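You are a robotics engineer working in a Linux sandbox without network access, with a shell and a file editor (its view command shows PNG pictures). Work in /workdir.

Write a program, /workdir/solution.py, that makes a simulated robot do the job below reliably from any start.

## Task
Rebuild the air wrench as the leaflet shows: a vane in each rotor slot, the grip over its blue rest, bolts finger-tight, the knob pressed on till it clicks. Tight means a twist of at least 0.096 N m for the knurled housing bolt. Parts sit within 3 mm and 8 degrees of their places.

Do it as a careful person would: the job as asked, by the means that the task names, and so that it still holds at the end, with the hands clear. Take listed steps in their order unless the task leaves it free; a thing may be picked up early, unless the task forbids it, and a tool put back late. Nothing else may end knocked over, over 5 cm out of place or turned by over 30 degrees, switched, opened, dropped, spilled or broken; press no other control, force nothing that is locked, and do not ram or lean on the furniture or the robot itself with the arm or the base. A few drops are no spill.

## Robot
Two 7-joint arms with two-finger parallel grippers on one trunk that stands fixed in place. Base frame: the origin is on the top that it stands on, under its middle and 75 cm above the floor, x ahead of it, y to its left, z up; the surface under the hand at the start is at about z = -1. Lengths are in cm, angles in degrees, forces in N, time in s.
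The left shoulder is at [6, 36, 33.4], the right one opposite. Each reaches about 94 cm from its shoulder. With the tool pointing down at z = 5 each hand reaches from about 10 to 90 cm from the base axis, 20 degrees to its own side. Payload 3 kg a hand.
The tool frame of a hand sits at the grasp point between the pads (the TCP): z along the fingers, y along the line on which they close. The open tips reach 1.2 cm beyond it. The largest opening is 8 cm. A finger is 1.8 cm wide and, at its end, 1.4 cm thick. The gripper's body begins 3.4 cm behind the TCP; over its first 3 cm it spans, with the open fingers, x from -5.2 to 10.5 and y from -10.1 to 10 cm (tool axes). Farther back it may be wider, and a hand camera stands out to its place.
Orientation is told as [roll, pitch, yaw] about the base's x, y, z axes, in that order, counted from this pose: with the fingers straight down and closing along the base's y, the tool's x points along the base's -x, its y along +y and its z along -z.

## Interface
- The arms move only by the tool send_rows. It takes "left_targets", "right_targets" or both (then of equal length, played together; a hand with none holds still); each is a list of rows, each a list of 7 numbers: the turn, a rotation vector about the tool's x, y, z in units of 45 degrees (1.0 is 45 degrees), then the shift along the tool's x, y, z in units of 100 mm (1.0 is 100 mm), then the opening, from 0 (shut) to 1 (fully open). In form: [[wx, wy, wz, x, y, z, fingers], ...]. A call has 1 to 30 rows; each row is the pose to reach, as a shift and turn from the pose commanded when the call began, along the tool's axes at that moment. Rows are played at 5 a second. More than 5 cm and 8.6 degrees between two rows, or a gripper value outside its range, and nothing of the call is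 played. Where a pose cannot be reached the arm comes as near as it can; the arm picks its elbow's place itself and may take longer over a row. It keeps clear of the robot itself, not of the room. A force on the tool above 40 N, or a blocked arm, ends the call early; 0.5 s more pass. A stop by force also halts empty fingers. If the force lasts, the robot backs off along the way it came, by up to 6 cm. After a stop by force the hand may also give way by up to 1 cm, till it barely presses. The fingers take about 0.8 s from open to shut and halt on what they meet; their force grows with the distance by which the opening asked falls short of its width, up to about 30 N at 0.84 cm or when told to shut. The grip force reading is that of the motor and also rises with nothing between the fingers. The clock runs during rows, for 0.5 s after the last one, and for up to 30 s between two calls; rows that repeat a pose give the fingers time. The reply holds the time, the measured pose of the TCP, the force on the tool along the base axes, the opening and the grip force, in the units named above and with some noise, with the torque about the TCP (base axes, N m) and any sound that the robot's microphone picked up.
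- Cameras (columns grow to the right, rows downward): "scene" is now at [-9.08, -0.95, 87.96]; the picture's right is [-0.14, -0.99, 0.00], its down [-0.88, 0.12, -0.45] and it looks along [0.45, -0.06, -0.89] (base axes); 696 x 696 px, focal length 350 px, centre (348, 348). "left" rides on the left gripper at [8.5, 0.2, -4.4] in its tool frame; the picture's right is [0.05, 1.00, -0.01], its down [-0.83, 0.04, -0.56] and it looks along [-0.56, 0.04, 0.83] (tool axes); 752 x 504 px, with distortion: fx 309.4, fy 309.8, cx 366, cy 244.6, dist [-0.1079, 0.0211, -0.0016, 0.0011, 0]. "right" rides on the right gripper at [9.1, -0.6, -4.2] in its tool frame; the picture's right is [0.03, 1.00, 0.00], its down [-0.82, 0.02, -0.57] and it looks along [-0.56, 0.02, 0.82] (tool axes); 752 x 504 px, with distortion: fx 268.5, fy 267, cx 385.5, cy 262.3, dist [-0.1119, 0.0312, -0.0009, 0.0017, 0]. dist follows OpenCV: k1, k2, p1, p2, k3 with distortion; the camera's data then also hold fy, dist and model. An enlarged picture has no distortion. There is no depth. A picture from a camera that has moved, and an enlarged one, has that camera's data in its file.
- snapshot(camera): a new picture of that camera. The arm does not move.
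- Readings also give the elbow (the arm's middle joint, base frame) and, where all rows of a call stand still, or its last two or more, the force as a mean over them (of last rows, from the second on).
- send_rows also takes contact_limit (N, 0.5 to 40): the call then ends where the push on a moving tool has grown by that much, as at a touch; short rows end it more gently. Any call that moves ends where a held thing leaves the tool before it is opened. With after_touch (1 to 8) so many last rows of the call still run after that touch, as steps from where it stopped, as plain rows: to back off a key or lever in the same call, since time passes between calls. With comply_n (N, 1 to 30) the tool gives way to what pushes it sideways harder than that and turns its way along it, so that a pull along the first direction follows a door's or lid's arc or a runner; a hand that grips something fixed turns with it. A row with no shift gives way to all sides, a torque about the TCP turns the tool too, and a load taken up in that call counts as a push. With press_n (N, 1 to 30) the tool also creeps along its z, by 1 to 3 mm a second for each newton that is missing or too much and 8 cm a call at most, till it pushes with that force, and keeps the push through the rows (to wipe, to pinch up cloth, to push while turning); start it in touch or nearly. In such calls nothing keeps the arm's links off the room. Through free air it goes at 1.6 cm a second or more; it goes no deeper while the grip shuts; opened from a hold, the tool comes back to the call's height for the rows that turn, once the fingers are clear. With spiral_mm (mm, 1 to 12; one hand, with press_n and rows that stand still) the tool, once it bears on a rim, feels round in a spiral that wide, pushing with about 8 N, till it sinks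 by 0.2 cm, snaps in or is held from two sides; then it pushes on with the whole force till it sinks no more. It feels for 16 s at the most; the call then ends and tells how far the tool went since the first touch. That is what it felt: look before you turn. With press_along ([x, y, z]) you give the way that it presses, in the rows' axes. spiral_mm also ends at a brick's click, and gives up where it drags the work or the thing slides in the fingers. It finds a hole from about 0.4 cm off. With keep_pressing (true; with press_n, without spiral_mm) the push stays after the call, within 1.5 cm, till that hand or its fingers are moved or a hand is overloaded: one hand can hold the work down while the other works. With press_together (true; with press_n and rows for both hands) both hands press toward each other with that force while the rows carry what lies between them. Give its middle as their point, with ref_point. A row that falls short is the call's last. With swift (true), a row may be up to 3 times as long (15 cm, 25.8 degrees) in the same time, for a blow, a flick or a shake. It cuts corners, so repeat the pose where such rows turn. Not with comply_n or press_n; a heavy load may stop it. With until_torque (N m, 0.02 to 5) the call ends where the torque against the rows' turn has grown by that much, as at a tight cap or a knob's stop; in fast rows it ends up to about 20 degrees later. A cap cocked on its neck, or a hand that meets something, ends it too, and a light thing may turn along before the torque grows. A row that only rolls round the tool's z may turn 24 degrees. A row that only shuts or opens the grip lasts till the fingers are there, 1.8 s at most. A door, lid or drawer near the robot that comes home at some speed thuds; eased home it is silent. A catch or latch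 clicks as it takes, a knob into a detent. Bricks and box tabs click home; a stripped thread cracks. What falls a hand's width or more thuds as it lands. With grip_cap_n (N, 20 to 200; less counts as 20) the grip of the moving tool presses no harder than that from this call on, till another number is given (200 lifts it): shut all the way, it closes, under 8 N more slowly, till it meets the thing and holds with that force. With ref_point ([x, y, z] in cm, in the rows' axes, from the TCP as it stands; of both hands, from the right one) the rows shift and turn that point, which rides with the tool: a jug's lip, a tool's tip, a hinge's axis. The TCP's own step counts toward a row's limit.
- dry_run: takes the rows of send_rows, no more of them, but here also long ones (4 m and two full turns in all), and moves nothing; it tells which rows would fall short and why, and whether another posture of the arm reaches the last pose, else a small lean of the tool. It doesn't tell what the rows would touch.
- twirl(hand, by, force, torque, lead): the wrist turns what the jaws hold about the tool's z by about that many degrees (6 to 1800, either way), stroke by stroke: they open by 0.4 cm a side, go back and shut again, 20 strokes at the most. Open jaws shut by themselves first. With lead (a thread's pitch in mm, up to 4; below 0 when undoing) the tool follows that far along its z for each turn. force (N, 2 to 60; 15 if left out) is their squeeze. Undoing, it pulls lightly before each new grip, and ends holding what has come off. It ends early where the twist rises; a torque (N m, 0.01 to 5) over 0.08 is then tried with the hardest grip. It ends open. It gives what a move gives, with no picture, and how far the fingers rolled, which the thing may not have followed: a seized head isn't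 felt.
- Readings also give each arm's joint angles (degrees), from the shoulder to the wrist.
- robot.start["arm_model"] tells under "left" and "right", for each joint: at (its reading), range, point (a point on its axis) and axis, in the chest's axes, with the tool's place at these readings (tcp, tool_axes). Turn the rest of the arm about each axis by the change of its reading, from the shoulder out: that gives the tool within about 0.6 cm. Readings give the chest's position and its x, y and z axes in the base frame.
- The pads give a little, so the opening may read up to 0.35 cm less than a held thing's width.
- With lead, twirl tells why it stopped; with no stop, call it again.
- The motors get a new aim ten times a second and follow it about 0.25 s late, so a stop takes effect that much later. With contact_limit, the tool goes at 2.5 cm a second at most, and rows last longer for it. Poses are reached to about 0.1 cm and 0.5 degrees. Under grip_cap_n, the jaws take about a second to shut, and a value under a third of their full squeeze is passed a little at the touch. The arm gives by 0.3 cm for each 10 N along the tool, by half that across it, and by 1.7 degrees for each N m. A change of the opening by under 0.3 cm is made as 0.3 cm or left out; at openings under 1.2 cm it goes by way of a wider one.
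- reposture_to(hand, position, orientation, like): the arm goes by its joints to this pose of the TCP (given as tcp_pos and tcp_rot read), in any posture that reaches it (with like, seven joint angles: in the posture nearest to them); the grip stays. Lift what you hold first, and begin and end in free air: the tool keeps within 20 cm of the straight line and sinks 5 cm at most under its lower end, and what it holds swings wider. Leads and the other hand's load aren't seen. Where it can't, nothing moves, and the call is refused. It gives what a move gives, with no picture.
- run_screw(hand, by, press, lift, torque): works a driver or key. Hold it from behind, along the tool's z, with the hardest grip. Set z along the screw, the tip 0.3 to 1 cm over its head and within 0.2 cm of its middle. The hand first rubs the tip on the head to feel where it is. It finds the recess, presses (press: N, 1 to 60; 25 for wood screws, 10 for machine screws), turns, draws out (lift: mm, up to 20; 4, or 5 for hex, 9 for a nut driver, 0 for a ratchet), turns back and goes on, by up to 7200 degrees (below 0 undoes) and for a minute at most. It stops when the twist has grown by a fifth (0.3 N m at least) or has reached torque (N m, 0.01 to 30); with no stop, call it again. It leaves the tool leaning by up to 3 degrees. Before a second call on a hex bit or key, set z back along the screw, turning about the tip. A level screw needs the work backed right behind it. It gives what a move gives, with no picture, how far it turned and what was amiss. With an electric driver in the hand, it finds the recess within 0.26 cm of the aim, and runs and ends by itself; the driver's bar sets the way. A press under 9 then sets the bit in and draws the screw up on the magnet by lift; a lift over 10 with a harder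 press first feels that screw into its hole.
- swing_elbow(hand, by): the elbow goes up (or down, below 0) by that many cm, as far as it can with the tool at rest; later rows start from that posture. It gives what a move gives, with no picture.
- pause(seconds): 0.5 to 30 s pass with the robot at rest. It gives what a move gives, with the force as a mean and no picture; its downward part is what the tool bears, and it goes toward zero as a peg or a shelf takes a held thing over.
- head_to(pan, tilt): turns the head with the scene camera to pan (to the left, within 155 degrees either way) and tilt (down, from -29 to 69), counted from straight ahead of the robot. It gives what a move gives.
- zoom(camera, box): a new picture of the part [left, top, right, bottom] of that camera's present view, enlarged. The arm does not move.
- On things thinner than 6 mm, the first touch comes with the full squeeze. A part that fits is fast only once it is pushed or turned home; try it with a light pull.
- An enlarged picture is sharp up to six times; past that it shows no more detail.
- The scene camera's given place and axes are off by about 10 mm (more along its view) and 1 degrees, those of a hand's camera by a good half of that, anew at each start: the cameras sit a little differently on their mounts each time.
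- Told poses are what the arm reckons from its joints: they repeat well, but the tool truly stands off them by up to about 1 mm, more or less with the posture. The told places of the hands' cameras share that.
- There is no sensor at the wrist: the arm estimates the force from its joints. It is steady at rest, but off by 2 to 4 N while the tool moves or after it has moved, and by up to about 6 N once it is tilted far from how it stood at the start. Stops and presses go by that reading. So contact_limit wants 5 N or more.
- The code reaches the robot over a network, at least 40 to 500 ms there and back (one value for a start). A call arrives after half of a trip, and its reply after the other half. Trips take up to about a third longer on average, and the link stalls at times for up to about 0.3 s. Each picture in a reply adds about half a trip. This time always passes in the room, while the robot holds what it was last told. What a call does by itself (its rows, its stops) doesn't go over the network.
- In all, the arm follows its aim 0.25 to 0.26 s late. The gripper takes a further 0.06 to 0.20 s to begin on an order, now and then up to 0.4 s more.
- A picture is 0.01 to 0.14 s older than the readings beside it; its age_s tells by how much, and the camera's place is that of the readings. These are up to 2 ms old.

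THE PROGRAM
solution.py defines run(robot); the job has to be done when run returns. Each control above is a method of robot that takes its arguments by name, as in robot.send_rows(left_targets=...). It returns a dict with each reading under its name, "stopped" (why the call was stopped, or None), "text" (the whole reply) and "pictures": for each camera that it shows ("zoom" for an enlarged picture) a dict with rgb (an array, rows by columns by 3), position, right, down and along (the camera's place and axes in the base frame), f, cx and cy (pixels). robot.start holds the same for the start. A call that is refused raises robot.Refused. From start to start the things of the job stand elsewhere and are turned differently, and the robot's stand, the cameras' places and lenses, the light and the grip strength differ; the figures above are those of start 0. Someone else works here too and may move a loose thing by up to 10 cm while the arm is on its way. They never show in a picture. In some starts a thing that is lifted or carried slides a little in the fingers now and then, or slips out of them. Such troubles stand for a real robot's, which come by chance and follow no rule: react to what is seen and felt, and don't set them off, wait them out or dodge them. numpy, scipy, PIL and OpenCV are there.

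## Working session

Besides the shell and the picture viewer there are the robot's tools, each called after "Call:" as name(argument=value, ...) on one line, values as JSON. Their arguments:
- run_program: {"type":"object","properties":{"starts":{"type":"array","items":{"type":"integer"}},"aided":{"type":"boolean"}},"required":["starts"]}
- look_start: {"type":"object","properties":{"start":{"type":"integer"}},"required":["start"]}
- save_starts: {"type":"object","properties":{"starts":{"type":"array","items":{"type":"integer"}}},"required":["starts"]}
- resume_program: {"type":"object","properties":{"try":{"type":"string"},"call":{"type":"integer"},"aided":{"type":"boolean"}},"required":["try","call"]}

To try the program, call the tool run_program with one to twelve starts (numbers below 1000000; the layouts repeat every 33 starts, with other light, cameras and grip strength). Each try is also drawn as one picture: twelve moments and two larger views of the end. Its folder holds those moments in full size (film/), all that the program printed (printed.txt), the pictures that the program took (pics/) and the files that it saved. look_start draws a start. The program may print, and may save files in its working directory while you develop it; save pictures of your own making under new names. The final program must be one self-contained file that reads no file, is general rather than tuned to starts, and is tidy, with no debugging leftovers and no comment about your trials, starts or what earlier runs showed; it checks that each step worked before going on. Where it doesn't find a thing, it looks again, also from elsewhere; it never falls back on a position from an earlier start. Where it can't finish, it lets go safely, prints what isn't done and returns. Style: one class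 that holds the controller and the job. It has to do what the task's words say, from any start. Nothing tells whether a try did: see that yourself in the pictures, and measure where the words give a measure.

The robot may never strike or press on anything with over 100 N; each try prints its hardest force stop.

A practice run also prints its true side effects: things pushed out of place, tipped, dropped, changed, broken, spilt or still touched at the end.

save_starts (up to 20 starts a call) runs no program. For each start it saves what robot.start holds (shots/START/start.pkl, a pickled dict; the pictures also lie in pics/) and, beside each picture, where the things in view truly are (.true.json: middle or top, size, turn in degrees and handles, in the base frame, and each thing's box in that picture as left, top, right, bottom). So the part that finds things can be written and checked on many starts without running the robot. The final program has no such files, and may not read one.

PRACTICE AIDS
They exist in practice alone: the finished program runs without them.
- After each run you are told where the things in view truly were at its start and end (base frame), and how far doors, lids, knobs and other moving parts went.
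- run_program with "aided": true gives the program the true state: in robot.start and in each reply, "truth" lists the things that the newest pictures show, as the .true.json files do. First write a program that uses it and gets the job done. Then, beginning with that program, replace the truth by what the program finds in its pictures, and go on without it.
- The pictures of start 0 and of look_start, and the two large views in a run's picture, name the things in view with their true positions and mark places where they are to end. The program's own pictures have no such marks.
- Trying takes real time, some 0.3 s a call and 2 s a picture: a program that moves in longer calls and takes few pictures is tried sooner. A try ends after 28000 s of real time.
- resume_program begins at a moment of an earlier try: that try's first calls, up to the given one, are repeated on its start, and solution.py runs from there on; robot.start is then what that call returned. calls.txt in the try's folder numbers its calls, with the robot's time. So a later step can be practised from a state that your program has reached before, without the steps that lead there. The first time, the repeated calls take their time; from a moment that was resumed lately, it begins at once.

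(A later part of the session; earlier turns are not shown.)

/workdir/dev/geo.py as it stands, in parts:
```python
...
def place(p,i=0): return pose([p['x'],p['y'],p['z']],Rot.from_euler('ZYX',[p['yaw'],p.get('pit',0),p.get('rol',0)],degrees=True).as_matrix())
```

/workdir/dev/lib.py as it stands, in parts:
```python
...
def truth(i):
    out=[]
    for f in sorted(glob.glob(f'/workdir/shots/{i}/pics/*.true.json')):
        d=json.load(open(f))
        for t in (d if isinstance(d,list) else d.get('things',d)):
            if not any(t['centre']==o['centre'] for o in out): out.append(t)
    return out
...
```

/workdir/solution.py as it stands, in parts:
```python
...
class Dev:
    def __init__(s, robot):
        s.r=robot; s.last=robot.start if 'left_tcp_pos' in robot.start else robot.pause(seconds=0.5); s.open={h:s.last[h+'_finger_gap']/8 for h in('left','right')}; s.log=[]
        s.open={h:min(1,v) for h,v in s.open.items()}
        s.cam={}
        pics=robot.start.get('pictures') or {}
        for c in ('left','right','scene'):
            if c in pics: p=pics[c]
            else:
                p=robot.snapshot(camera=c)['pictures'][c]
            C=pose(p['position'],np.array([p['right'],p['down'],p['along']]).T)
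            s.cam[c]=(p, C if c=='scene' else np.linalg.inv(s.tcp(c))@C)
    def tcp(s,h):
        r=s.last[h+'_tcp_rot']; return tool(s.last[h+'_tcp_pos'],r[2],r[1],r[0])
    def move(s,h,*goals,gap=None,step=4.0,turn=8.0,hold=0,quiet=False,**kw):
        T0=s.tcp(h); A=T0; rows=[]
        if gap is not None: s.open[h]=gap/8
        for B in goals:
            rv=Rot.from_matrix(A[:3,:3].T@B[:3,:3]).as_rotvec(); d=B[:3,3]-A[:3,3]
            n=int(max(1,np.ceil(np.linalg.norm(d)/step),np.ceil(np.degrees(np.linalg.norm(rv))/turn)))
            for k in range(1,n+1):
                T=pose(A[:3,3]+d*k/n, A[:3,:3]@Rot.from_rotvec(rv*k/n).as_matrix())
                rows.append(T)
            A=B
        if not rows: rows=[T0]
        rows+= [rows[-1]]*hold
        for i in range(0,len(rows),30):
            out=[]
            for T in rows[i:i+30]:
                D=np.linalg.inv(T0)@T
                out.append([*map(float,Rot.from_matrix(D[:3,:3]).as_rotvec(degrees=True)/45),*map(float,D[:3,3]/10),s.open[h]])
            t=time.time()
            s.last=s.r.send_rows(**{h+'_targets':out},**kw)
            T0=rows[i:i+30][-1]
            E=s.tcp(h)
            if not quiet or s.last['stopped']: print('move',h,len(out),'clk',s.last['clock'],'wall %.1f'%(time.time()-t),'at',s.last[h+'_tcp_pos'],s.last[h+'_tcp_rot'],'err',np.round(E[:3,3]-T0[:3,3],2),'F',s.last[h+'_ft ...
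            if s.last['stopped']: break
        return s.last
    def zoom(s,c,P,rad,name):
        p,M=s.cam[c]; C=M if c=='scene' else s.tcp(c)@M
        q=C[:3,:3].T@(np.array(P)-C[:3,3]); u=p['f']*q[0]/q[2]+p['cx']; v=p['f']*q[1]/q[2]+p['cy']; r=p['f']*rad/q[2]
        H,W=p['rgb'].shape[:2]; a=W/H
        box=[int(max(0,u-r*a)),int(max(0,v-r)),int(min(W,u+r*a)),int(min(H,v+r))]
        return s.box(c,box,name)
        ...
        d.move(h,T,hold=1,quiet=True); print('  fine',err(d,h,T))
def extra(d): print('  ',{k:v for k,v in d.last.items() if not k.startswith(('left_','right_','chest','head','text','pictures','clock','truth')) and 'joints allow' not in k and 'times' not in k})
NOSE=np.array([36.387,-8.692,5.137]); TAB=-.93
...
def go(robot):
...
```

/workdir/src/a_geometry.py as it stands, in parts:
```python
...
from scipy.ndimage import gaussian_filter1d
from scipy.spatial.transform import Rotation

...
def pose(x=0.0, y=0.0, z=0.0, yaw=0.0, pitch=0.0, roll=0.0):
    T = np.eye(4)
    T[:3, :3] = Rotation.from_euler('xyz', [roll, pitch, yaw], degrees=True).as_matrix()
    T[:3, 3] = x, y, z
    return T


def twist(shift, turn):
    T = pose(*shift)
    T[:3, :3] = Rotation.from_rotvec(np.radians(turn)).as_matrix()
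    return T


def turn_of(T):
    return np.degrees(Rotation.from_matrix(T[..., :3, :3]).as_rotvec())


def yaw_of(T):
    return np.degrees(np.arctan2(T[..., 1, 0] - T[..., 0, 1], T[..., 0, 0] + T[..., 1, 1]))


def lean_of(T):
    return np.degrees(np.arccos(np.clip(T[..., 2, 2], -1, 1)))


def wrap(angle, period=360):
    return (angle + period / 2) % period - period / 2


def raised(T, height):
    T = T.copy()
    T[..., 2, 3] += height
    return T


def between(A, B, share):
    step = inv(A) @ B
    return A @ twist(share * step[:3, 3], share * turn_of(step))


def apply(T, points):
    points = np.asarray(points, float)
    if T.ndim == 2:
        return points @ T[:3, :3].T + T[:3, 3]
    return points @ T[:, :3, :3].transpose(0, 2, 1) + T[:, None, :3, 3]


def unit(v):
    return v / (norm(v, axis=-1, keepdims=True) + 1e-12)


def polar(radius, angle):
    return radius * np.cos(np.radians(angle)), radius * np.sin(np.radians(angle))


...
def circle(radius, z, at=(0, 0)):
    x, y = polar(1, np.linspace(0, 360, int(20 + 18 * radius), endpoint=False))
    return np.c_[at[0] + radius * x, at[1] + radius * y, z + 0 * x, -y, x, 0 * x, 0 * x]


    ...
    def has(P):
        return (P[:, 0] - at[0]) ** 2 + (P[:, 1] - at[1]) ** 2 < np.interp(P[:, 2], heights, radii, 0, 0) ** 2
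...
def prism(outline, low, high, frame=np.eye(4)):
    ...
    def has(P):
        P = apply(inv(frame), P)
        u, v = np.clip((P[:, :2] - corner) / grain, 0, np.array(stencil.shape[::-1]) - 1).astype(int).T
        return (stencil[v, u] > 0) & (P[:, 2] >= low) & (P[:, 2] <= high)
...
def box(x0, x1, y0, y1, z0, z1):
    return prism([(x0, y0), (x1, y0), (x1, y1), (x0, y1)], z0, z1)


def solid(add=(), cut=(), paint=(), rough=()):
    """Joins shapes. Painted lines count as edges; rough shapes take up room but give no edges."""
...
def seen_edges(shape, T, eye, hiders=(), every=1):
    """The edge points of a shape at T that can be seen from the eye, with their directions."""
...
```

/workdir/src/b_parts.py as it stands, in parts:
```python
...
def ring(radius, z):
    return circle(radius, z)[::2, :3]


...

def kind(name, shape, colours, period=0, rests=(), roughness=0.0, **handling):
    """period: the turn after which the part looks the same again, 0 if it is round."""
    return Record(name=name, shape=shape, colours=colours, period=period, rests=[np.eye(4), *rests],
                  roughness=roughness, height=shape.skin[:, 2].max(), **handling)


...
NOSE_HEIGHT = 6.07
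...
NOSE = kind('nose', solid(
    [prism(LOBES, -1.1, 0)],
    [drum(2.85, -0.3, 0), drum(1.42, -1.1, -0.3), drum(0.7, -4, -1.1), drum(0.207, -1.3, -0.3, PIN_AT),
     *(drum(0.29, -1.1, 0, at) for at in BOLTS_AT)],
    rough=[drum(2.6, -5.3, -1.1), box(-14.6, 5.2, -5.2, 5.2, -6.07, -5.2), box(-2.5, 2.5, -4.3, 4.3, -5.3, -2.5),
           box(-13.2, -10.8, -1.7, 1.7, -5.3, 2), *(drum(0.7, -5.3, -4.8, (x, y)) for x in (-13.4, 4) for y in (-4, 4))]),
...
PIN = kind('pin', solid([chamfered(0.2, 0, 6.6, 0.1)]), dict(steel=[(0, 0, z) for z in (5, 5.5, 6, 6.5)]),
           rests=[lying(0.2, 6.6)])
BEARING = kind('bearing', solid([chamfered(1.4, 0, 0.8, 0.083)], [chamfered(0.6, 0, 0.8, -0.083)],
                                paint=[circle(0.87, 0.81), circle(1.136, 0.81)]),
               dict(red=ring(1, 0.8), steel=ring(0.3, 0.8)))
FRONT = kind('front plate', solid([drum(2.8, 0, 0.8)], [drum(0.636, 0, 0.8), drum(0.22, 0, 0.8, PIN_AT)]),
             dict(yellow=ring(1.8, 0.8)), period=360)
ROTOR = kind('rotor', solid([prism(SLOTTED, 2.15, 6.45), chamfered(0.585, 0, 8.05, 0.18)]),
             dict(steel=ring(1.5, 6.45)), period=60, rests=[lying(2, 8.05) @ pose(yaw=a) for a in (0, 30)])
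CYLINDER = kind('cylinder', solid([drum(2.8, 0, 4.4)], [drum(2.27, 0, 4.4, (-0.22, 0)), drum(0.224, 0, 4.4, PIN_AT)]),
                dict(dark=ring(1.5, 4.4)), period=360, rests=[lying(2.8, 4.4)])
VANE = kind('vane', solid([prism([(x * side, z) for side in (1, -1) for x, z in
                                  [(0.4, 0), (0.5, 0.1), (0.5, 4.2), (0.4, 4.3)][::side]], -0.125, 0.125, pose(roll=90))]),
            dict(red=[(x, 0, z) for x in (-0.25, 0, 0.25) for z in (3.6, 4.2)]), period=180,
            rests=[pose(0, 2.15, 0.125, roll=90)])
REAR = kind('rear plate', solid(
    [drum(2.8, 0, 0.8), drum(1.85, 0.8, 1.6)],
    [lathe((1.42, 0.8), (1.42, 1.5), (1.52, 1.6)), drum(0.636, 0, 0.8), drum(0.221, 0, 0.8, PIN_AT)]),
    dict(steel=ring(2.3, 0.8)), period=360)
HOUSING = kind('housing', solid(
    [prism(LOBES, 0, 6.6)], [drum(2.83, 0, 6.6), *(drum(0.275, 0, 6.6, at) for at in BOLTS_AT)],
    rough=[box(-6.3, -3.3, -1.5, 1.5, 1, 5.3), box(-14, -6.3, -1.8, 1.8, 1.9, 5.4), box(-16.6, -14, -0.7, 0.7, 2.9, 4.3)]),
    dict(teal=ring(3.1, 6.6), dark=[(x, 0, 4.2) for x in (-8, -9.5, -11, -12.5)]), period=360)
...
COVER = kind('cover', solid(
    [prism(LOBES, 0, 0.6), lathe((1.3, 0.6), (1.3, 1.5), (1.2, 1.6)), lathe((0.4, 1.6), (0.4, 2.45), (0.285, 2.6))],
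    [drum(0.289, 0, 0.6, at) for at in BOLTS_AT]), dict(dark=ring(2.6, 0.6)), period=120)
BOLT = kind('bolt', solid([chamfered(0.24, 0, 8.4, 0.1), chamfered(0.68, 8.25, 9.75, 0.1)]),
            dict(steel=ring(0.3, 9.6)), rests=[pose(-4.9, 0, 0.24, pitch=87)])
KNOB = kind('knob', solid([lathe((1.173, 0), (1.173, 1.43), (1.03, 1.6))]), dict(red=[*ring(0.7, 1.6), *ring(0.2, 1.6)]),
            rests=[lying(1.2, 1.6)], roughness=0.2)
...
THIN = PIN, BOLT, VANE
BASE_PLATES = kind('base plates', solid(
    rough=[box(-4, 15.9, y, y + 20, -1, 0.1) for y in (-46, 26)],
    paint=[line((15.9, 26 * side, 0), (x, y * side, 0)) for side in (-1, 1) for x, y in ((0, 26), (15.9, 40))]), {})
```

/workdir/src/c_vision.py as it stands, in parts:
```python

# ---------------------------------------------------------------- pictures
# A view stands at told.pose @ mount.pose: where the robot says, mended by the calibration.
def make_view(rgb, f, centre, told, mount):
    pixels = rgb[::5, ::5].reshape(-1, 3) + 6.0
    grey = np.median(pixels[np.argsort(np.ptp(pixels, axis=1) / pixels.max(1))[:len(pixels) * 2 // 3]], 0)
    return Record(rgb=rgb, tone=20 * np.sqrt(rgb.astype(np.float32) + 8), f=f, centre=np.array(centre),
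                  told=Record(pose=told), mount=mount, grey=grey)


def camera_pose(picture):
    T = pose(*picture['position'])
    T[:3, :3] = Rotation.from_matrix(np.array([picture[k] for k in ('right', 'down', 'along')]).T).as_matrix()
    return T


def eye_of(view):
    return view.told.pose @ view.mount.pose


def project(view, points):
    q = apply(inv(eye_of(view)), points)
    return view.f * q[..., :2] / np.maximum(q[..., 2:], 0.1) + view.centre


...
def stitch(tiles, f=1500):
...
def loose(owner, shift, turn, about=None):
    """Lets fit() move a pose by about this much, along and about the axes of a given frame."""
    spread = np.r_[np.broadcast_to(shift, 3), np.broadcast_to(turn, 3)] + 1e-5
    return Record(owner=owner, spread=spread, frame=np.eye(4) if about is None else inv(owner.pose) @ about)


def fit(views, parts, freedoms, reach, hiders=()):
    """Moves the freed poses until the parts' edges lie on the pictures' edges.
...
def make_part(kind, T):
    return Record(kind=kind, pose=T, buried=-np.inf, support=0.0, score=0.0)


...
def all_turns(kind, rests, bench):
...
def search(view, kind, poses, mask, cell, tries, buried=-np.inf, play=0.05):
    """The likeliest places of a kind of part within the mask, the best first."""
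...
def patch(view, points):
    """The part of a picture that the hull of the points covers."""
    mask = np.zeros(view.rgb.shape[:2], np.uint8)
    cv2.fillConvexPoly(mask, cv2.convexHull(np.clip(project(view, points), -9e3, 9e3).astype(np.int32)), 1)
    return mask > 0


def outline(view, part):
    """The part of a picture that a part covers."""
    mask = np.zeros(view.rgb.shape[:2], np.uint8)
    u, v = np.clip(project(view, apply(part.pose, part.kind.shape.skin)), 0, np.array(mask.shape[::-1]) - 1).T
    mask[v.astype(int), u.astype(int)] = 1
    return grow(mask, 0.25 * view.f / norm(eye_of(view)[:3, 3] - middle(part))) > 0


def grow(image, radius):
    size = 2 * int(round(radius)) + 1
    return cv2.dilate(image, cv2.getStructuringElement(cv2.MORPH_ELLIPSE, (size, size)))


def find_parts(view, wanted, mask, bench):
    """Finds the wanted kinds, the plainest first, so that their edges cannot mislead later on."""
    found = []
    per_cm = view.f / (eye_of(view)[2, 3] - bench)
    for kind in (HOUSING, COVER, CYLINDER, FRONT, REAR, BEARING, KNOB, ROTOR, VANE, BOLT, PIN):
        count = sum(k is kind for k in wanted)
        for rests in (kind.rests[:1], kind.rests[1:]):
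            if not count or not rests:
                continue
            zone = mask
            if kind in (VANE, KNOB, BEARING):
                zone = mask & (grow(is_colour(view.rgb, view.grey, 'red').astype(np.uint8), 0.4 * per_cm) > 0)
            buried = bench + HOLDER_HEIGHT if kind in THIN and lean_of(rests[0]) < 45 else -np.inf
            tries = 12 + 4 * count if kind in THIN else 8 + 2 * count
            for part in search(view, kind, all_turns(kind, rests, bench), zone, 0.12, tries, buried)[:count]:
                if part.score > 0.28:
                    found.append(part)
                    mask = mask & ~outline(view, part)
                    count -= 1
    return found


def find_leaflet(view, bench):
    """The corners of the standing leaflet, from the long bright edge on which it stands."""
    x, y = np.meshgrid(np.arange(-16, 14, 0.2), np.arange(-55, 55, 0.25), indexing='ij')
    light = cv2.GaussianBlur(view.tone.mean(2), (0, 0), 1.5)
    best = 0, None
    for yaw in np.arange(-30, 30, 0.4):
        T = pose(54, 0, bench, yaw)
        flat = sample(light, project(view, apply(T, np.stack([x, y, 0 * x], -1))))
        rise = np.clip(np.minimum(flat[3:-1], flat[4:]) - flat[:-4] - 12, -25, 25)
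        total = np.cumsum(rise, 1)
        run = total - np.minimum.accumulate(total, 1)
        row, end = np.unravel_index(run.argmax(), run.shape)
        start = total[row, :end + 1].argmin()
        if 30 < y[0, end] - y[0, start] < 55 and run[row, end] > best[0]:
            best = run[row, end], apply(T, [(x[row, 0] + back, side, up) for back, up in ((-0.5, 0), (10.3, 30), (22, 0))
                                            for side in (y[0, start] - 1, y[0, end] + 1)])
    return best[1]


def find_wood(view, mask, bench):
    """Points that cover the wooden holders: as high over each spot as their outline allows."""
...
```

```bash
cd /workdir/src; python3 - <<'E'
s=open('b_parts.py').read()
s=s.replace("roughness=0.0, **handling):","roughness=0.0):").replace(".max(), **handling)",".max())")
s+='''

# ---------------------------------------------------------------- the hands and their grips
# A hand's frame has z up the wrist, the fingers closing along y and the camera on the side of -x.

TOOL_AXES = np.array([-1, 1, -1])
FINGER = kind('finger', solid(rough=[prism([(0, -1.2), (1.45, -1.2), (1.6, 0.6), (2.7, 2.6), (2.7, 3.4), (0, 3.4)],
                                           -0.92, 0.92, pose(yaw=90, roll=90))]), {})
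PALM = kind('palm', solid(rough=[
    prism([(-2, 3.4), (2, 3.4), (3.2, 6.4), (3.2, 10.5), (-3.2, 10.5), (-3.2, 6.4)], -10.3, 10.3, pose(roll=90)),
    box(2, 5.3, -1.8, 1.8, 3.9, 10)]), {})


def thinned(points, grain):
    """One point for each cell of that size: the lowest."""
    points = points[np.argsort(points[:, 2])]
    return points[np.unique((points / grain).round(), axis=0, return_index=True)[1]]


def lattice(xs, ys, zs):
    return np.stack(np.meshgrid(xs, ys, zs), -1).reshape(-1, 3)


FINGER_POINTS = np.array([(x, y, z) for x in np.linspace(-0.9, 0.9, 7) for z in np.arange(-1.2, 3.4, 0.4)
                          for y in np.linspace(0, np.interp(z, (-1.2, 0.6, 2.6), (1.45, 1.6, 2.7)), 6)])
PALM_POINTS = np.vstack([thinned(PALM.shape.skin[PALM.shape.skin[:, 2] < 9.5], 0.6),
                         lattice(np.arange(-11.8, -7, 0.6), np.arange(-3, 3.1, 0.6), (3.4, 6, 9)),
                         *(circle(5.8, z)[::4, :3] for z in range(10, 34, 3))])


def finger_points(gap):
    one = FINGER_POINTS + (0, gap / 2, 0)
    return np.vstack([one, one * (1, -1, 1)])


def grip(at, width, bite, yaws=None, cost=0.0):
    """A pinch about a point of the part, which lies `bite` above the fingertips."""
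    return Record(at=at, width=width, bite=bite, yaws=yaws, cost=cost, opening=max(width + 0.9, 1.4))


def handling(kind, entry, drop, *grips):
    """entry: how far over its seat the part meets its guide; drop: from how high it may be let go."""
    kind.entry, kind.drop, kind.grips = entry, drop, grips


handling(PIN, 1.1, 0.2, grip((0, 0, 5.95), 0.4, 0.75))
handling(BEARING, 0.9, 0.85, grip((0, 0, 0.62), 2.8, 0.17))
handling(FRONT, 5.6, 0.7, grip((0, 0, 0.55), 5.6, 0.25))
handling(ROTOR, 4.8, 0.3, grip((0, 0, 5.6), 4, 0.8), grip((0, 0, 7.5), 1.17, 0.7, cost=0.5),
         grip((0, 0, 4.3), 4, 0.8, cost=0.5), grip((0, 0, 1.0), 1.17, 0.7, cost=1))
handling(CYLINDER, 4.8, 0.3, grip((0, 0, 3.6), 5.6, 0.8))
handling(VANE, 4.4, 3.2, *(grip((x, 0, 3.85), 0.25, 0.45, (0, 180)) for x in (-0.4, 0.4)),
         grip((0, 0, 3.9), 1, 0.1, (90, 270), cost=4))
handling(REAR, 1.5, 0.3, grip((0, 0, 1.27), 3.7, 0.33), grip((0, 0, 0.52), 5.6, 0.28, cost=0.3))
handling(HOUSING, 6.5, 0.2, grip((-4.9, 0, 4.4), 3, 0.9, (180,)), grip((-4.9, 0, 4.4), 3, 0.9, (0,), cost=6))
handling(COVER, 0.1, 0.1, grip((0, 0, 1.2), 2.6, 0.4))
handling(BOLT, 8.3, 2.0, grip((0, 0, 9.15), 1.38, 0.6))
handling(KNOB, 1.0, 0.5, grip((0, 0, 1.0), 2.35, 0.6))


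def holds(part):
    """All ways in which a hand fits on the part, as poses of the hand in the part's frame."""
    level = 0 if lean_of(part.pose) < 20 else np.degrees(np.arctan2(part.pose[2, 1], part.pose[2, 0]))
    ways = []
    for g in part.kind.grips:
        bulk = np.vstack([finger_points(g.width + 0.3), PALM_POINTS[::3] - (0, 0, 0.3)])
        for tilt in (0, 10, -10, 20, -20, 30, -30, 45, -45, 55, -55, 70, -70, 90, -90, 110, -110):
            to_corner = -0.4 * np.sign(tilt) if g.bite < 0.35 and abs(tilt) < 60 else 0
            for yaw in g.yaws or level + np.arange(0, 360, 10):
                T = pose(*g.at, yaw, tilt) @ pose(to_corner, 0, 1.2 - g.bite)
                if not part.kind.shape.has(apply(T, bulk)).any():
                    ways.append(Record(grip=g, tilt=tilt, yaw=yaw, pose=T))
    return ways


def wrist_state(hand, H):
    """How far the wrist is from the shoulder, and the yaw that the last joint has in mid-range."""
    up = H[..., :3, 2]
    flange = H[..., :3, 3] + 21 * up - hand.shoulder
    wrist = flange - 8.8 * unit(flange - (flange * up).sum(-1, keepdims=True) * up)
    return norm(wrist, axis=-1), np.degrees(np.arctan2(flange[..., 1], flange[..., 0])) - 45 * hand.side


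def strain(hand, H):
    """How awkward poses are for an arm; infinite where they are out of its reach."""
    span, easy_yaw = wrist_state(hand, H)
    swing = abs(wrap(yaw_of(H) - easy_yaw))
    cost = (swing / 135) ** 4 + (span - np.clip(span, 28, 64)) ** 2 / 25 + (lean_of(H) / 28) ** 2
    return np.where((span > 22.3) & (span < 70.5) & (swing < 156), cost, np.inf)


# ---------------------------------------------------------------- heights over the bench

MAP_CORNER, MAP_CELL, MAP_SIZE = np.array([-20, -90]), 0.15, (720, 1200)
MARGINS = 0, 0.4, 0.9, 1.6


def map_cells(points):
    cells = np.clip((points[..., :2] - MAP_CORNER) / MAP_CELL, 0, np.array(MAP_SIZE) - 1).astype(int)
    return cells[..., 0], cells[..., 1]


def stamp(heights, points):
    np.maximum.at(heights, map_cells(points), points[:, 2])


def shortfall(heights, poses, points):
    """By how much each pose has to rise before all its points are above the map."""
    P = apply(poses, points)
    return (heights[map_cells(P)] - P[..., 2]).max(-1)


def hand_shortfalls(relief, poses, gap):
    """The same for a whole hand: with no margin to the sides, a small one and a wide one."""
    return np.array([np.maximum(shortfall(relief[k], poses, finger_points(gap)),
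                                shortfall(relief[k + 1], poses, PALM_POINTS) + 0.2 + 0.3 * k) for k in range(3)])
'''
open('b_parts.py','w').write(s)
s=open('c_vision.py').read()
s=s.replace("rise = np.clip(np.minimum(flat[3:-1], flat[4:]) - flat[:-4] - 12, -25, 25)","rise = np.minimum(flat[3:-1], flat[4:]) - flat[:-4]\n        rise = np.where(rise > 14, np.minimum(rise, 60), -250)")
s=s.replace("def find_parts(view, wanted, mask, bench):","def find_parts(view, wanted, mask, bench, fallen):")
s=s.replace("if not count or not rests:\n","if not count or not rests or (kind in THIN and fallen != (lean_of(rests[0]) > 45)):\n")
s=s.replace("zone, 0.12, tries, buried)","zone, max(0.06, 2 / per_cm), tries, buried)")
open('c_vision.py','w').write(s)
E
cat > d_robot.py <<'E'


# ---------------------------------------------------------------- the robot at work

ORDER = [BEARING, PIN, FRONT, ROTOR, CYLINDER, *[VANE] * 6, REAR, BEARING, HOUSING, COVER, *[BOLT] * 3, KNOB]
TOUCH = 7


class Mechanic:
    def __init__(self, robot):
        self.robot = robot
        self.reading = robot.start
        self.head = Record(name='scene', lens=robot.start['pictures']['scene'], mount=Record(pose=np.eye(4)))
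        self.hands = []
        for name, side in (('right', -1), ('left', 1)):
            hand = Record(name=name, side=side, shoulder=np.array([6, 36 * side, 33.4]), gap=8.0, load=None, post=None,
                          lens=robot.start['pictures'][name], mount=Record(pose=np.eye(4)))
            hand.aim = self.measured(hand)
            hand.bracket = inv(hand.aim) @ camera_pose(hand.lens)
            self.hands.append(hand)
        self.bench = -0.5
        self.leaflet = self.nose = self.wood = None
        self.spare, self.placed = [], []

    # ------------------------------------------------------------ moving

    def other(self, hand):
        return self.hands[hand is self.hands[0]]

    def measured(self, hand):
        roll, pitch, yaw = self.reading[hand.name + '_tcp_rot']
        return pose(*self.reading[hand.name + '_tcp_pos'], yaw, pitch, roll)

    def rows(self, hand, poses):
        steps = inv(hand.aim) @ np.array(poses)
        rows = np.c_[turn_of(steps) * TOOL_AXES / 45, steps[:, :3, 3] * TOOL_AXES / 10, [hand.gap / 8] * len(steps)]
        return {hand.name + '_targets': rows.tolist()}

    def move(self, hand, *goals, pace=4.0, gap=None, **options):
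        """Goes through the goals in straight lines, `pace` cm a row. Tells whether it went unstopped."""
        hand.gap = hand.gap if gap is None else min(gap, 8.0)
        hand.post = None
        poses, at = [], hand.aim
        for goal in goals:
            step = inv(at) @ goal
            count = int(max(norm(step[:3, 3]) / pace, norm(turn_of(step)) / min(8, 4 * pace))) + 1
            poses += [between(at, goal, (k + 1) / count) for k in range(count)]
            at = goal
        poses.append(at)
        for chunk in np.array_split(poses, len(poses) // 21 + 1):
            self.reading = self.robot.send_rows(**self.rows(hand, chunk), **options)
            hand.aim, now = chunk[-1], self.measured(hand)
            lag = inv(hand.aim) @ now
            if self.reading['stopped'] or norm(lag[:3, 3]) > 0.8 or norm(turn_of(lag)) > 3:
                hand.aim = now
                return False
        hand.aim = between(hand.aim, now, 0.5 if norm(lag[:3, 3]) < 0.2 else 1)
        return True

    def steady(self, hand, goal, tip):
        """Brings the hand to the goal so that a point that it carries is exactly in place.

        The arm leaves out very small steps, so it is sent a little away and back.
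        """
        self.move(hand, goal, pace=1)
        for allowed in np.linspace(0.025, 0.06, 8):
            now = self.measured(hand)
            if norm((apply(now @ inv(goal), tip) - tip)[:2]) < allowed and norm(turn_of(now @ inv(goal))) < 14 * allowed:
                break
            self.move(hand, pose(0.2, 0.2, 0.3) @ goal @ pose(yaw=0.8, pitch=0.8, roll=0.8), goal)

    def relief(self, without=None):
        """The heights of all that stands on the bench, widened by each of the margins."""
        heights = np.full(MAP_SIZE, self.bench + (11 if self.wood is None else 0), np.float32)
        x, y = np.indices(MAP_SIZE) * MAP_CELL + MAP_CORNER[:, None, None]
        heights[(x > 73) | (np.hypot(np.maximum(x - 6, 0), abs(y) - 36) < 8) | ((x < 6) & (abs(y) < 5.5))] = 60
        heights[(x < 16) & (abs(abs(y) - 36) < 10) & (heights < 0.2)] = 0.2
        if self.leaflet is not None:
            foot, other_foot = self.leaflet[:2]
            along = unit(other_foot - foot)
            side = (x - foot[0]) * along[0] + (y - foot[1]) * along[1]
            back = (x - foot[0]) * along[1] - (y - foot[1]) * along[0]
            under = (side > 0) & (side < norm(other_foot - foot)) & (back > 0)
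            heights[under] = np.maximum(heights[under], self.bench + np.minimum(2.8 * back[under], 30))
        if self.wood is not None:
            stamp(heights, self.wood)
        for part in [self.nose, *self.spare, *self.placed]:
            if part is not None and part is not without:
                stamp(heights, apply(part.pose, part.kind.shape.skin))
        heights = cv2.morphologyEx(heights, cv2.MORPH_CLOSE, np.ones((3, 3)))
        return [grow(heights, margin / MAP_CELL) for margin in MARGINS]

    def route(self, hand, start, goal, relief, cargo=()):
        """Waypoints that go up, round the arm's own base over all that is in the way, and down."""
        ends = []
        for H in (start, goal):
            x, y = H[:2, 3] - hand.shoulder[:2]
            easy_yaw = wrist_state(hand, H)[1]
            ends.append([np.hypot(x, y), np.degrees(np.arctan2(y, x)), easy_yaw + wrap(yaw_of(H) - easy_yaw),
                         *turn_of(H @ pose(yaw=-yaw_of(H)))])
        arc = np.array([twist((*hand.shoulder[:2] + polar(radius, bearing), 0), lean) @ pose(yaw=yaw)
                        for radius, bearing, yaw, *lean in np.linspace(*ends, 61)])
        bulk = np.vstack([finger_points(hand.gap), finger_points(2), PALM_POINTS, *cargo])
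        needed = np.minimum(shortfall(relief[-1], arc, bulk) + 2.5, 36)
        needed[:6] = np.minimum(needed[:6], start[2, 3] + 10)
        needed[-6:] = np.minimum(needed[-6:], goal[2, 3] + 10)
        arc[:, 2, 3] = np.maximum(needed.max(), np.linspace(start[2, 3], goal[2, 3], len(arc)))
        legs = int(np.clip(max(abs(np.subtract(*ends))[1:3] / (20, 60)) + 1, 1, 6))
        return [*arc[::60 // legs], goal]

    def in_reach(self, hand, poses):
        return 'every row is in reach' in self.robot.dry_run(**self.rows(hand, poses))['text']

    def travel(self, hand, goal, gap=None):
        load = hand.load
        cargo = [apply(load.pose, thinned(load.part.kind.shape.skin, 0.8))] if load else []
        waypoints = self.route(hand, hand.aim, goal, self.relief(load and load.part), cargo)
        if not self.move(hand, waypoints[0], *waypoints[:-1], *waypoints[-2:], gap=gap, pace=3.5 if load else 4.5):
            raise RuntimeError(f'the {hand.name} arm was stopped on its way')

    def park(self, hand):
        """Takes a hand out of the way of the other one and of the scene camera."""
        if hand.post != 'parked':
            goal = pose(50, 52 * hand.side, 40)
            try:
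                self.travel(hand, goal, gap=None if hand.load else 8)
            except RuntimeError:
                self.reading = self.robot.reposture_to(hand=hand.name, position=goal[:3, 3].tolist(), orientation=[0, 0, 0],
                                                       like=[-20 * hand.side, -10, 0, 120, 0, 65, -20 * hand.side])
                hand.aim = self.measured(hand)
            hand.post = 'parked'

    # ------------------------------------------------------------ looking

    def enlarged(self, camera, corners):
        picture = self.robot.zoom(camera=camera.name, box=[int(c) for c in corners])['pictures']['zoom']
        centre = picture['cx'] - 0.5, picture['cy'] - 0.5
        return make_view(picture['rgb'], picture['f'], centre, camera_pose(picture), camera.mount)

    def photo(self, hand, points):
        """An enlarged picture from a hand's camera that takes in the points."""
        lens = hand.lens
        q = apply(inv(self.measured(hand) @ hand.bracket @ hand.mount.pose), points)
        rays = np.clip(q[:, :2] / np.maximum(q[:, 2:], 0.5), -1.2, 1.2)
        r2 = (rays ** 2).sum(1, keepdims=True)
        k1, k2 = lens.get('dist', (0, 0))[:2]
        uv = lens['f'] * rays * (1 + k1 * r2 + k2 * r2 ** 2) + (lens['cx'], lens['cy'])
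        full = np.array(lens['rgb'].shape[1::-1])
        uv = np.clip(uv, 0, full)
        size = full * np.clip(1.1 * (np.ptp(uv, axis=0) / full).max(), 1 / 6, 0.8)
        corner = np.clip((uv.min(0) + uv.max(0) - size) / 2, 0, full - size)
        return self.enlarged(hand, [*corner, *corner + size])

    def overview(self):
        """A sharp picture of the whole bench from the scene camera."""
        for hand in self.hands:
            self.park(hand)
        lens = self.head.lens
        f, centre, size = lens['f'], np.array([lens['cx'], lens['cy']] * 2), len(lens['rgb'])
        return stitch([self.enlarged(self.head, np.clip(centre + f * np.array([u - 0.22, v - 0.22, u + 0.22, v + 0.22]), 0, size))
                       for v in (-0.13, 0.19) for u in (-0.57, -0.19, 0.19, 0.57)])

    def viewpoint(self, hand, point, yaw, slope, distance, tilt=None):
        """The pose from which a hand's camera looks down at a point, along that yaw and slope."""
        H = pose(yaw=yaw, pitch=slope - 56 if tilt is None else tilt)
        H[:3, 3] = point - distance * pose(yaw=yaw, pitch=slope)[:3, 0] - H[:3, :3] @ hand.bracket[:3, 3]
        return H

    def go_to_first(self, hand, poses):
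        """Takes an empty hand to the first of the poses that is free and in reach."""
        relief = self.relief()
        for H in poses:
            if (np.isfinite(strain(hand, H)) and hand_shortfalls(relief, H, 8)[-1] < 0
                    and self.in_reach(hand, self.route(hand, hand.aim, H, relief))):
                self.travel(hand, H, gap=8)
                return True
        return False

    def watch(self, hand):
        """Posts a hand beside the wrench, to show from the side what the other one does."""
        if hand.post != 'watching':
            centre = apply(self.nose.pose, (0, 0, 5))
            posts = [self.viewpoint(hand, centre, -yaw * hand.side, 19, distance, tilt=-24)
                     for yaw in (110, 100, 120, 90, 130, 80) for distance in (42, 50, 58)]
            if not self.go_to_first(hand, posts):
                raise RuntimeError('there is no place to watch the work from')
            hand.post = 'watching'

    def calibrate(self, hand):
        """Finds how a camera truly sits on its hand, by looking at the nose from several sides."""
        nose, views, sightings = self.nose, [], []
        easy_yaw = wrist_state(hand, nose.pose)[1]
        rim = np.vstack([ring(4.5, 0), ring(4.5, -1)])
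        for yaw, slope, distance in ((0, 56, 30), (-100, 56, 19), (-55, 82, 22), (0, 36, 22), (55, 82, 27), (105, 56, 19),
                                     (70, 40, 26), (-30, 70, 19), (-70, 42, 26)):
            if len(views) == 6:
                break
            if not self.go_to_first(hand, [self.viewpoint(hand, nose.pose[:3, 3], easy_yaw + yaw + turn, slope, distance)
                                           for turn in (0, 20, -20)]):
                continue
            around = apply(nose.pose, rim * (1.25 if views else 2.2))
            view = self.photo(hand, around)
            turns = [nose.pose @ pose(yaw=a) for a in (-3, 0, 3)]
            found = search(view, NOSE, turns, patch(view, around), 0.15, 2, play=1.5)
            if found:
                fit([view], found[:1], [loose(found[0], 1, 2)], 0.3)
            if found and found[0].support > 0.35:
                views.append(view)
                sightings.append(found[0].pose)
                nose.pose = pose(*np.mean(sightings, 0)[:3, 3], yaw_of(sightings[0]))
        if len(views) < 4:
            raise RuntimeError('the nose could not be seen well enough')
        pixels = [project(view, apply(T, rim)) for view, T in zip(views, sightings)]
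        rough = nose.pose

        def misses(x):
            hand.mount.pose, nose.pose = twist(x[:3], x[3:6]), rough @ pose(*x[6:])
            return np.concatenate([project(view, apply(nose.pose, rim)) - uv for view, uv in zip(views, pixels)]).ravel()
        misses(least_squares(misses, np.zeros(10), loss='soft_l1', f_scale=2).x)
        fit(views, [nose], [loose(hand.mount, 0.5, 1), loose(nose, 0.5, (0, 0, 1)),
                            *(loose(view.told, 0.02, 0.02) for view in views)], 0.15)
        self.bench = nose.pose[2, 3] - NOSE_HEIGHT

    def open_bench(self, view):
        """The part of a picture in which loose parts may lie."""
        z = [self.bench]
        mask = patch(view, lattice((0, 71), (-59, 59), (self.bench, self.bench + 7)))
        for x, ys in ((16.3, (25.7, 47)), (16.3, (-47, -25.7)), (5, (-5.5, 5.5)), (9.8, (-3.3, 3.3))):
            mask &= ~patch(view, lattice((-5, x), ys, z))
        if self.leaflet is not None:
            mask &= ~patch(view, self.leaflet)
        for part in [self.nose, *self.placed] if self.nose else []:
            mask &= ~outline(view, part)
        return mask

    def get_to_know_the_bench(self):
        self.reading = self.robot.head_to(pan=0, tilt=64)
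        for hand in self.hands:
            self.move(hand, raised(hand.aim, max(0, 36 - hand.aim[2, 3])))
        view = self.overview()
        self.leaflet = find_leaflet(view, self.bench)
        found = search(view, NOSE, all_turns(NOSE, NOSE.rests, self.bench), self.open_bench(view), 0.15, 9)
        if not found or found[0].score < 0.25:
            raise RuntimeError('the nose was not found')
        self.nose = found[0]
        in_picture = self.nose.pose
        for hand in self.hands:
            self.calibrate(hand)
            self.park(hand)
        eye = view.told.pose
        self.head.mount.pose = inv(eye) @ pose(*self.nose.pose[:3, 3], yaw_of(self.nose.pose) - yaw_of(in_picture)) \
            @ pose(*-in_picture[:3, 3]) @ eye
        fit([view], [self.nose, make_part(BASE_PLATES, np.eye(4))], [loose(self.head.mount, 1.5, 1.5)], 1.5)
        self.leaflet = find_leaflet(view, self.bench)
        self.take_stock(view)

    def missing(self):
        wanted = ORDER[len(self.placed):]
        for part in self.spare:
            del wanted[[k is part.kind for k in wanted].index(True)]
        return wanted

    def take_stock(self, view):
        """Finds all parts that are still to go in: the big ones from above, the thin ones from near by."""
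        mask = self.open_bench(view)
        self.spare = [part for part in self.spare if part.kind in THIN]
        self.spare += find_parts(view, [k for k in self.missing() if k not in THIN], mask, self.bench, False)
        if self.wood is None:
            for part in self.spare:
                mask &= ~outline(view, part)
            self.wood = find_wood(view, mask, self.bench)
            tops = self.wood[self.wood[:, 2] > self.bench + 2.5][::40]
            along = apply(inv(self.nose.pose), tops)
            for spots in (tops[(along[:, 0] < 6) & (along[:, 1] < -6)], tops[(along[:, 0] > 12) & (along[:, 1] < -6)]):
                self.scan(np.median(spots, 0))

    def scan(self, spot, fallen=False):
        """Looks for the missing parts around a spot, with a hand's camera."""
        options = [(hand, self.viewpoint(hand, spot, yaw, slope, 28))
                   for hand in self.hands for yaw in (165, 195, 15, -15) for slope in (56, 42)]
        options.sort(key=lambda option: strain(*option) + self.trespass(*option))
        for hand, H in options:
            self.park(self.other(hand))
            if self.go_to_first(hand, [H]):
                corners = lattice((-4, 4), (-5.5, 5.5), (self.bench - spot[2] + 1, self.bench - spot[2] + 10))
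                view = stitch([self.photo(hand, spot + corners + (0, y, 0)) for y in (-8, 0, 8)], 1100)
                mask = cv2.erode((view.rgb.max(2) > 0).astype(np.uint8), np.ones((9, 9))) > 0
                for part in [self.nose, *self.placed, *self.spare]:
                    if fallen or part.kind in THIN:
                        mask &= ~outline(view, part)
                self.spare += find_parts(view, self.missing(), mask, self.bench, fallen)
                return

    def trespass(self, hand, H):
        """Grows as a hand goes past the wrench into the other arm's room."""
        return np.maximum((self.nose.pose[1, 3] - H[..., 1, 3]) * hand.side, 0) / 20
E
sed -i 's/^from scipy.spatial/from scipy.optimize import least_squares\nfrom scipy.spatial/' a_geometry.py
cd ../dev; cat > hooks.py <<'E'


# ================= development hooks
import pickle as _pk, time as _time, traceback as _tb, base64 as _b64, zlib as _zl
_LOG = []; _ST = Record(n=0, m=None, t0=_time.time(), truth={}, depth=0)
def log(*a):
    m = _ST.m
    with open('log.txt', 'a') as f: f.write(f"[{_ST.n} {m.reading.get('clock', 0) if m else 0:.0f}s] " + ' '.join(str(x) for x in a) + '\n')
def fm(T, n=2):
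    return '(' + ','.join(f'{x:.{n}f}' for x in T[:3, 3]) + f'|y{yaw_of(T):.1f} l{lean_of(T):.1f})'
def fd(T):
    return '(' + ','.join(f'{x:.2f}' for x in T[:3, 3]) + '|' + ','.join(f'{x:.1f}' for x in turn_of(T)) + ')'
class _Robot:
    def __init__(s, r): s.r = r; s.start = r.start; s.Refused = r.Refused
    def __getattr__(s, name):
        def call(**k):
            try: out = getattr(s.r, name)(**k)
            except s.r.Refused as e: log('REFUSED', name, e); raise
            _ST.n += 1
            opts = {a: b for a, b in k.items() if 'targets' not in a}
            h = k.get('hand') or ('left' if 'left_targets' in k else 'right')
            if name == 'dry_run':
                if 'every row is in' not in out['text']: log('  dry', h, out['text'][:200].replace('\n', ' '))
            elif name != 'zoom':
                extra = {a: b for a, b in out.items() if not a.startswith(('left_', 'right_', 'chest', 'head', 'text', 'pictures', 'clock', 'truth', 'stopped')) and 'joints allow' not in a and 'times' not in a}
                if out['stopped'] or extra or opts:
                    log('  ', name, h, opts, out.get(h + '_tcp_pos'), 'F', out.get(h + '_ft_force'), 'gap', out.get(h + '_finger_gap'), str(out['stopped'])[:110], str(extra)[:400] if extra else '')
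            for t in out.get('truth') or []: _ST.truth[t['name'], tuple(t['centre'])] = t
            return out
        return call
def _draw(view, parts, hiders=()):
    im = (255 * (view.rgb[..., ::-1] / 255.) ** .75).astype('u1').copy()
    for k, part in enumerate(parts):
        P, _ = seen_edges(part.kind.shape, part.pose, eye_of(view)[:3, 3], [h for h in hiders if h is not part]); P = P[P[:, 2] > part.buried]
        for p in project(view, P):
            if abs(p).max() < 1e4: cv2.circle(im, tuple(int(c) for c in np.round(p * 16)), 14, (0, 255, 0) if k == len(parts) - 1 else (255, 0, 255), -1, cv2.LINE_AA, 4)
    return im
def _save(name, views, parts, hiders=()):
    cv2.imwrite(f'o{_ST.n:04d}_{name.replace(" ", "")}.jpg', np.hstack([_draw(v, parts, hiders) for v in views]), [cv2.IMWRITE_JPEG_QUALITY, 88])
def _pp(p): return dict(kind=p.kind.name, pose=p.pose, buried=p.buried, rest={k: v for k, v in vars(p).items() if k not in ('kind', 'pose', 'buried')})
def _vv(v): return dict(png=cv2.imencode('.png', v.rgb)[1], f=v.f, centre=v.centre, told=v.told.pose, mount=v.mount.pose)
def _wrap(owner, name, before=None, after=None):
    g = globals()
    old = getattr(owner, name, None) if owner else g.get(name)
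    if old is None: return
    def new(*a, **k):
        b = before(*a, **k) if before else None
        r = old(*a, **k)
        if after: after(r, b, *a, **k)
        return r
    setattr(owner, name, new) if owner else g.__setitem__(name, new)
def _parts_after(r, b, view, wanted, mask, bench, fallen):
    log('find_parts', len(wanted), fallen, ' '.join(f'{p.kind.name[:3]}{fm(p.pose, 1)}{p.score:.2f}' for p in r)); _save('find', [view], r)
    _pk.dump((_vv(view), [k.name for k in wanted], np.packbits(mask), bench, fallen), open(f'f{_ST.n:04d}.pkl', 'wb'))
_wrap(None, 'find_parts', after=_parts_after)
_wrap(Mechanic, 'calibrate', after=lambda r, b, s, h: log('calibrated', h.name, fd(h.mount.pose), 'nose', fm(s.nose.pose, 3), round(s.nose.support, 2)))
_wrap(Mechanic, '__init__', after=lambda r, b, s, robot: setattr(_ST, 'm', s))
#MORE
def _state(m):
    return dict(bench=m.bench, leaflet=m.leaflet, wood=m.wood.astype('f2'), nose=_pp(m.nose), spare=[_pp(p) for p in m.spare], placed=[_pp(p) for p in m.placed], n=_ST.n,
                cams=[{k: ({a: (b.shape if a == 'rgb' else b) for a, b in v.items()} if k == 'lens' else v) for k, v in vars(h).items()} for h in (*m.hands, m.head)])
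def _restore(robot, blob):
    d = _pk.loads(_zl.decompress(_b64.b64decode(blob))); m = Mechanic.__new__(Mechanic); m.robot = robot; _ST.m = m
    K = {k.name: k for k in (*ORDER, NOSE)}
    mk = lambda p: Record(kind=K[p['kind']], pose=p['pose'], buried=p['buried'], **p['rest'])
    m.bench, m.leaflet, m.wood, m.nose = d['bench'], d['leaflet'], d['wood'].astype(float), mk(d['nose'])
    m.spare, m.placed = [mk(p) for p in d['spare']], [mk(p) for p in d['placed']]
    cams = [Record(**c) for c in d['cams']]
    for c in cams: c.lens['rgb'] = np.zeros(c.lens['rgb'], 'u1')
    m.hands, m.head = cams[:2], cams[2]; _ST.n = d['n']; m.reading = {}; m.reading = robot.pause(seconds=0.5)
    return m
E
cat > build.py <<'E'
"""build.py [test file|-] [state pkl] ; build.py final"""
import sys,glob,zlib,base64
s=''.join(open(f).read() for f in sorted(glob.glob('/workdir/src/*_*.py')))
if sys.argv[1:2]!=['final']:
    s+=open('/workdir/dev/hooks.py').read()
    blob=base64.b64encode(zlib.compress(open(sys.argv[2],'rb').read())) if len(sys.argv)>2 else None
    s+=f'_BLOB={blob!r}\n'+(open(sys.argv[1]).read() if sys.argv[1:] and sys.argv[1]!='-' else 'def _test(m): m.work()\n')
    s+='''
def run(robot):
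    robot = _Robot(robot)
    try: _test(_restore(robot, _BLOB) if _BLOB else Mechanic(robot))
    except Exception: log(_tb.format_exc()); print('EXC')
    log('END wall', round(_time.time() - _ST.t0), 'cpu', round(_time.process_time()))
'''
compile(s,'s','exec'); open('/workdir/solution.py','w').write(s); print(len(s.splitlines()),'lines')
E
cat > x2.py <<'E'
def _test(m):
    m.get_to_know_the_bench()
    log('scene mount',fd(m.head.mount.pose),'missing',[k.name for k in m.missing()])
    for h in m.hands: m.park(h)
    for h in m.hands:
        m.watch(h); log('watch',fm(h.aim)); _save('watch',[m.photo(h,apply(m.nose.pose,lattice((-4,4),(-4,4),(-1,10))))],[m.nose])
E
python3 build.py x2.py; cd ..; time python3 -c "
import solution as S,time
t=time.time(); print(len(S.holds(S.make_part(S.ROTOR,S.pose()))),time.time()-t,len(S.PALM_POINTS),len(S.FINGER_POINTS)); print(S.PIN in S.THIN, S.KNOB in S.THIN)"
```

```text
1088 lines
1548 0.30031657218933105 1771 504
True False
real	0m1.108s
user	0m1.454s
sys	0m0.133s
```

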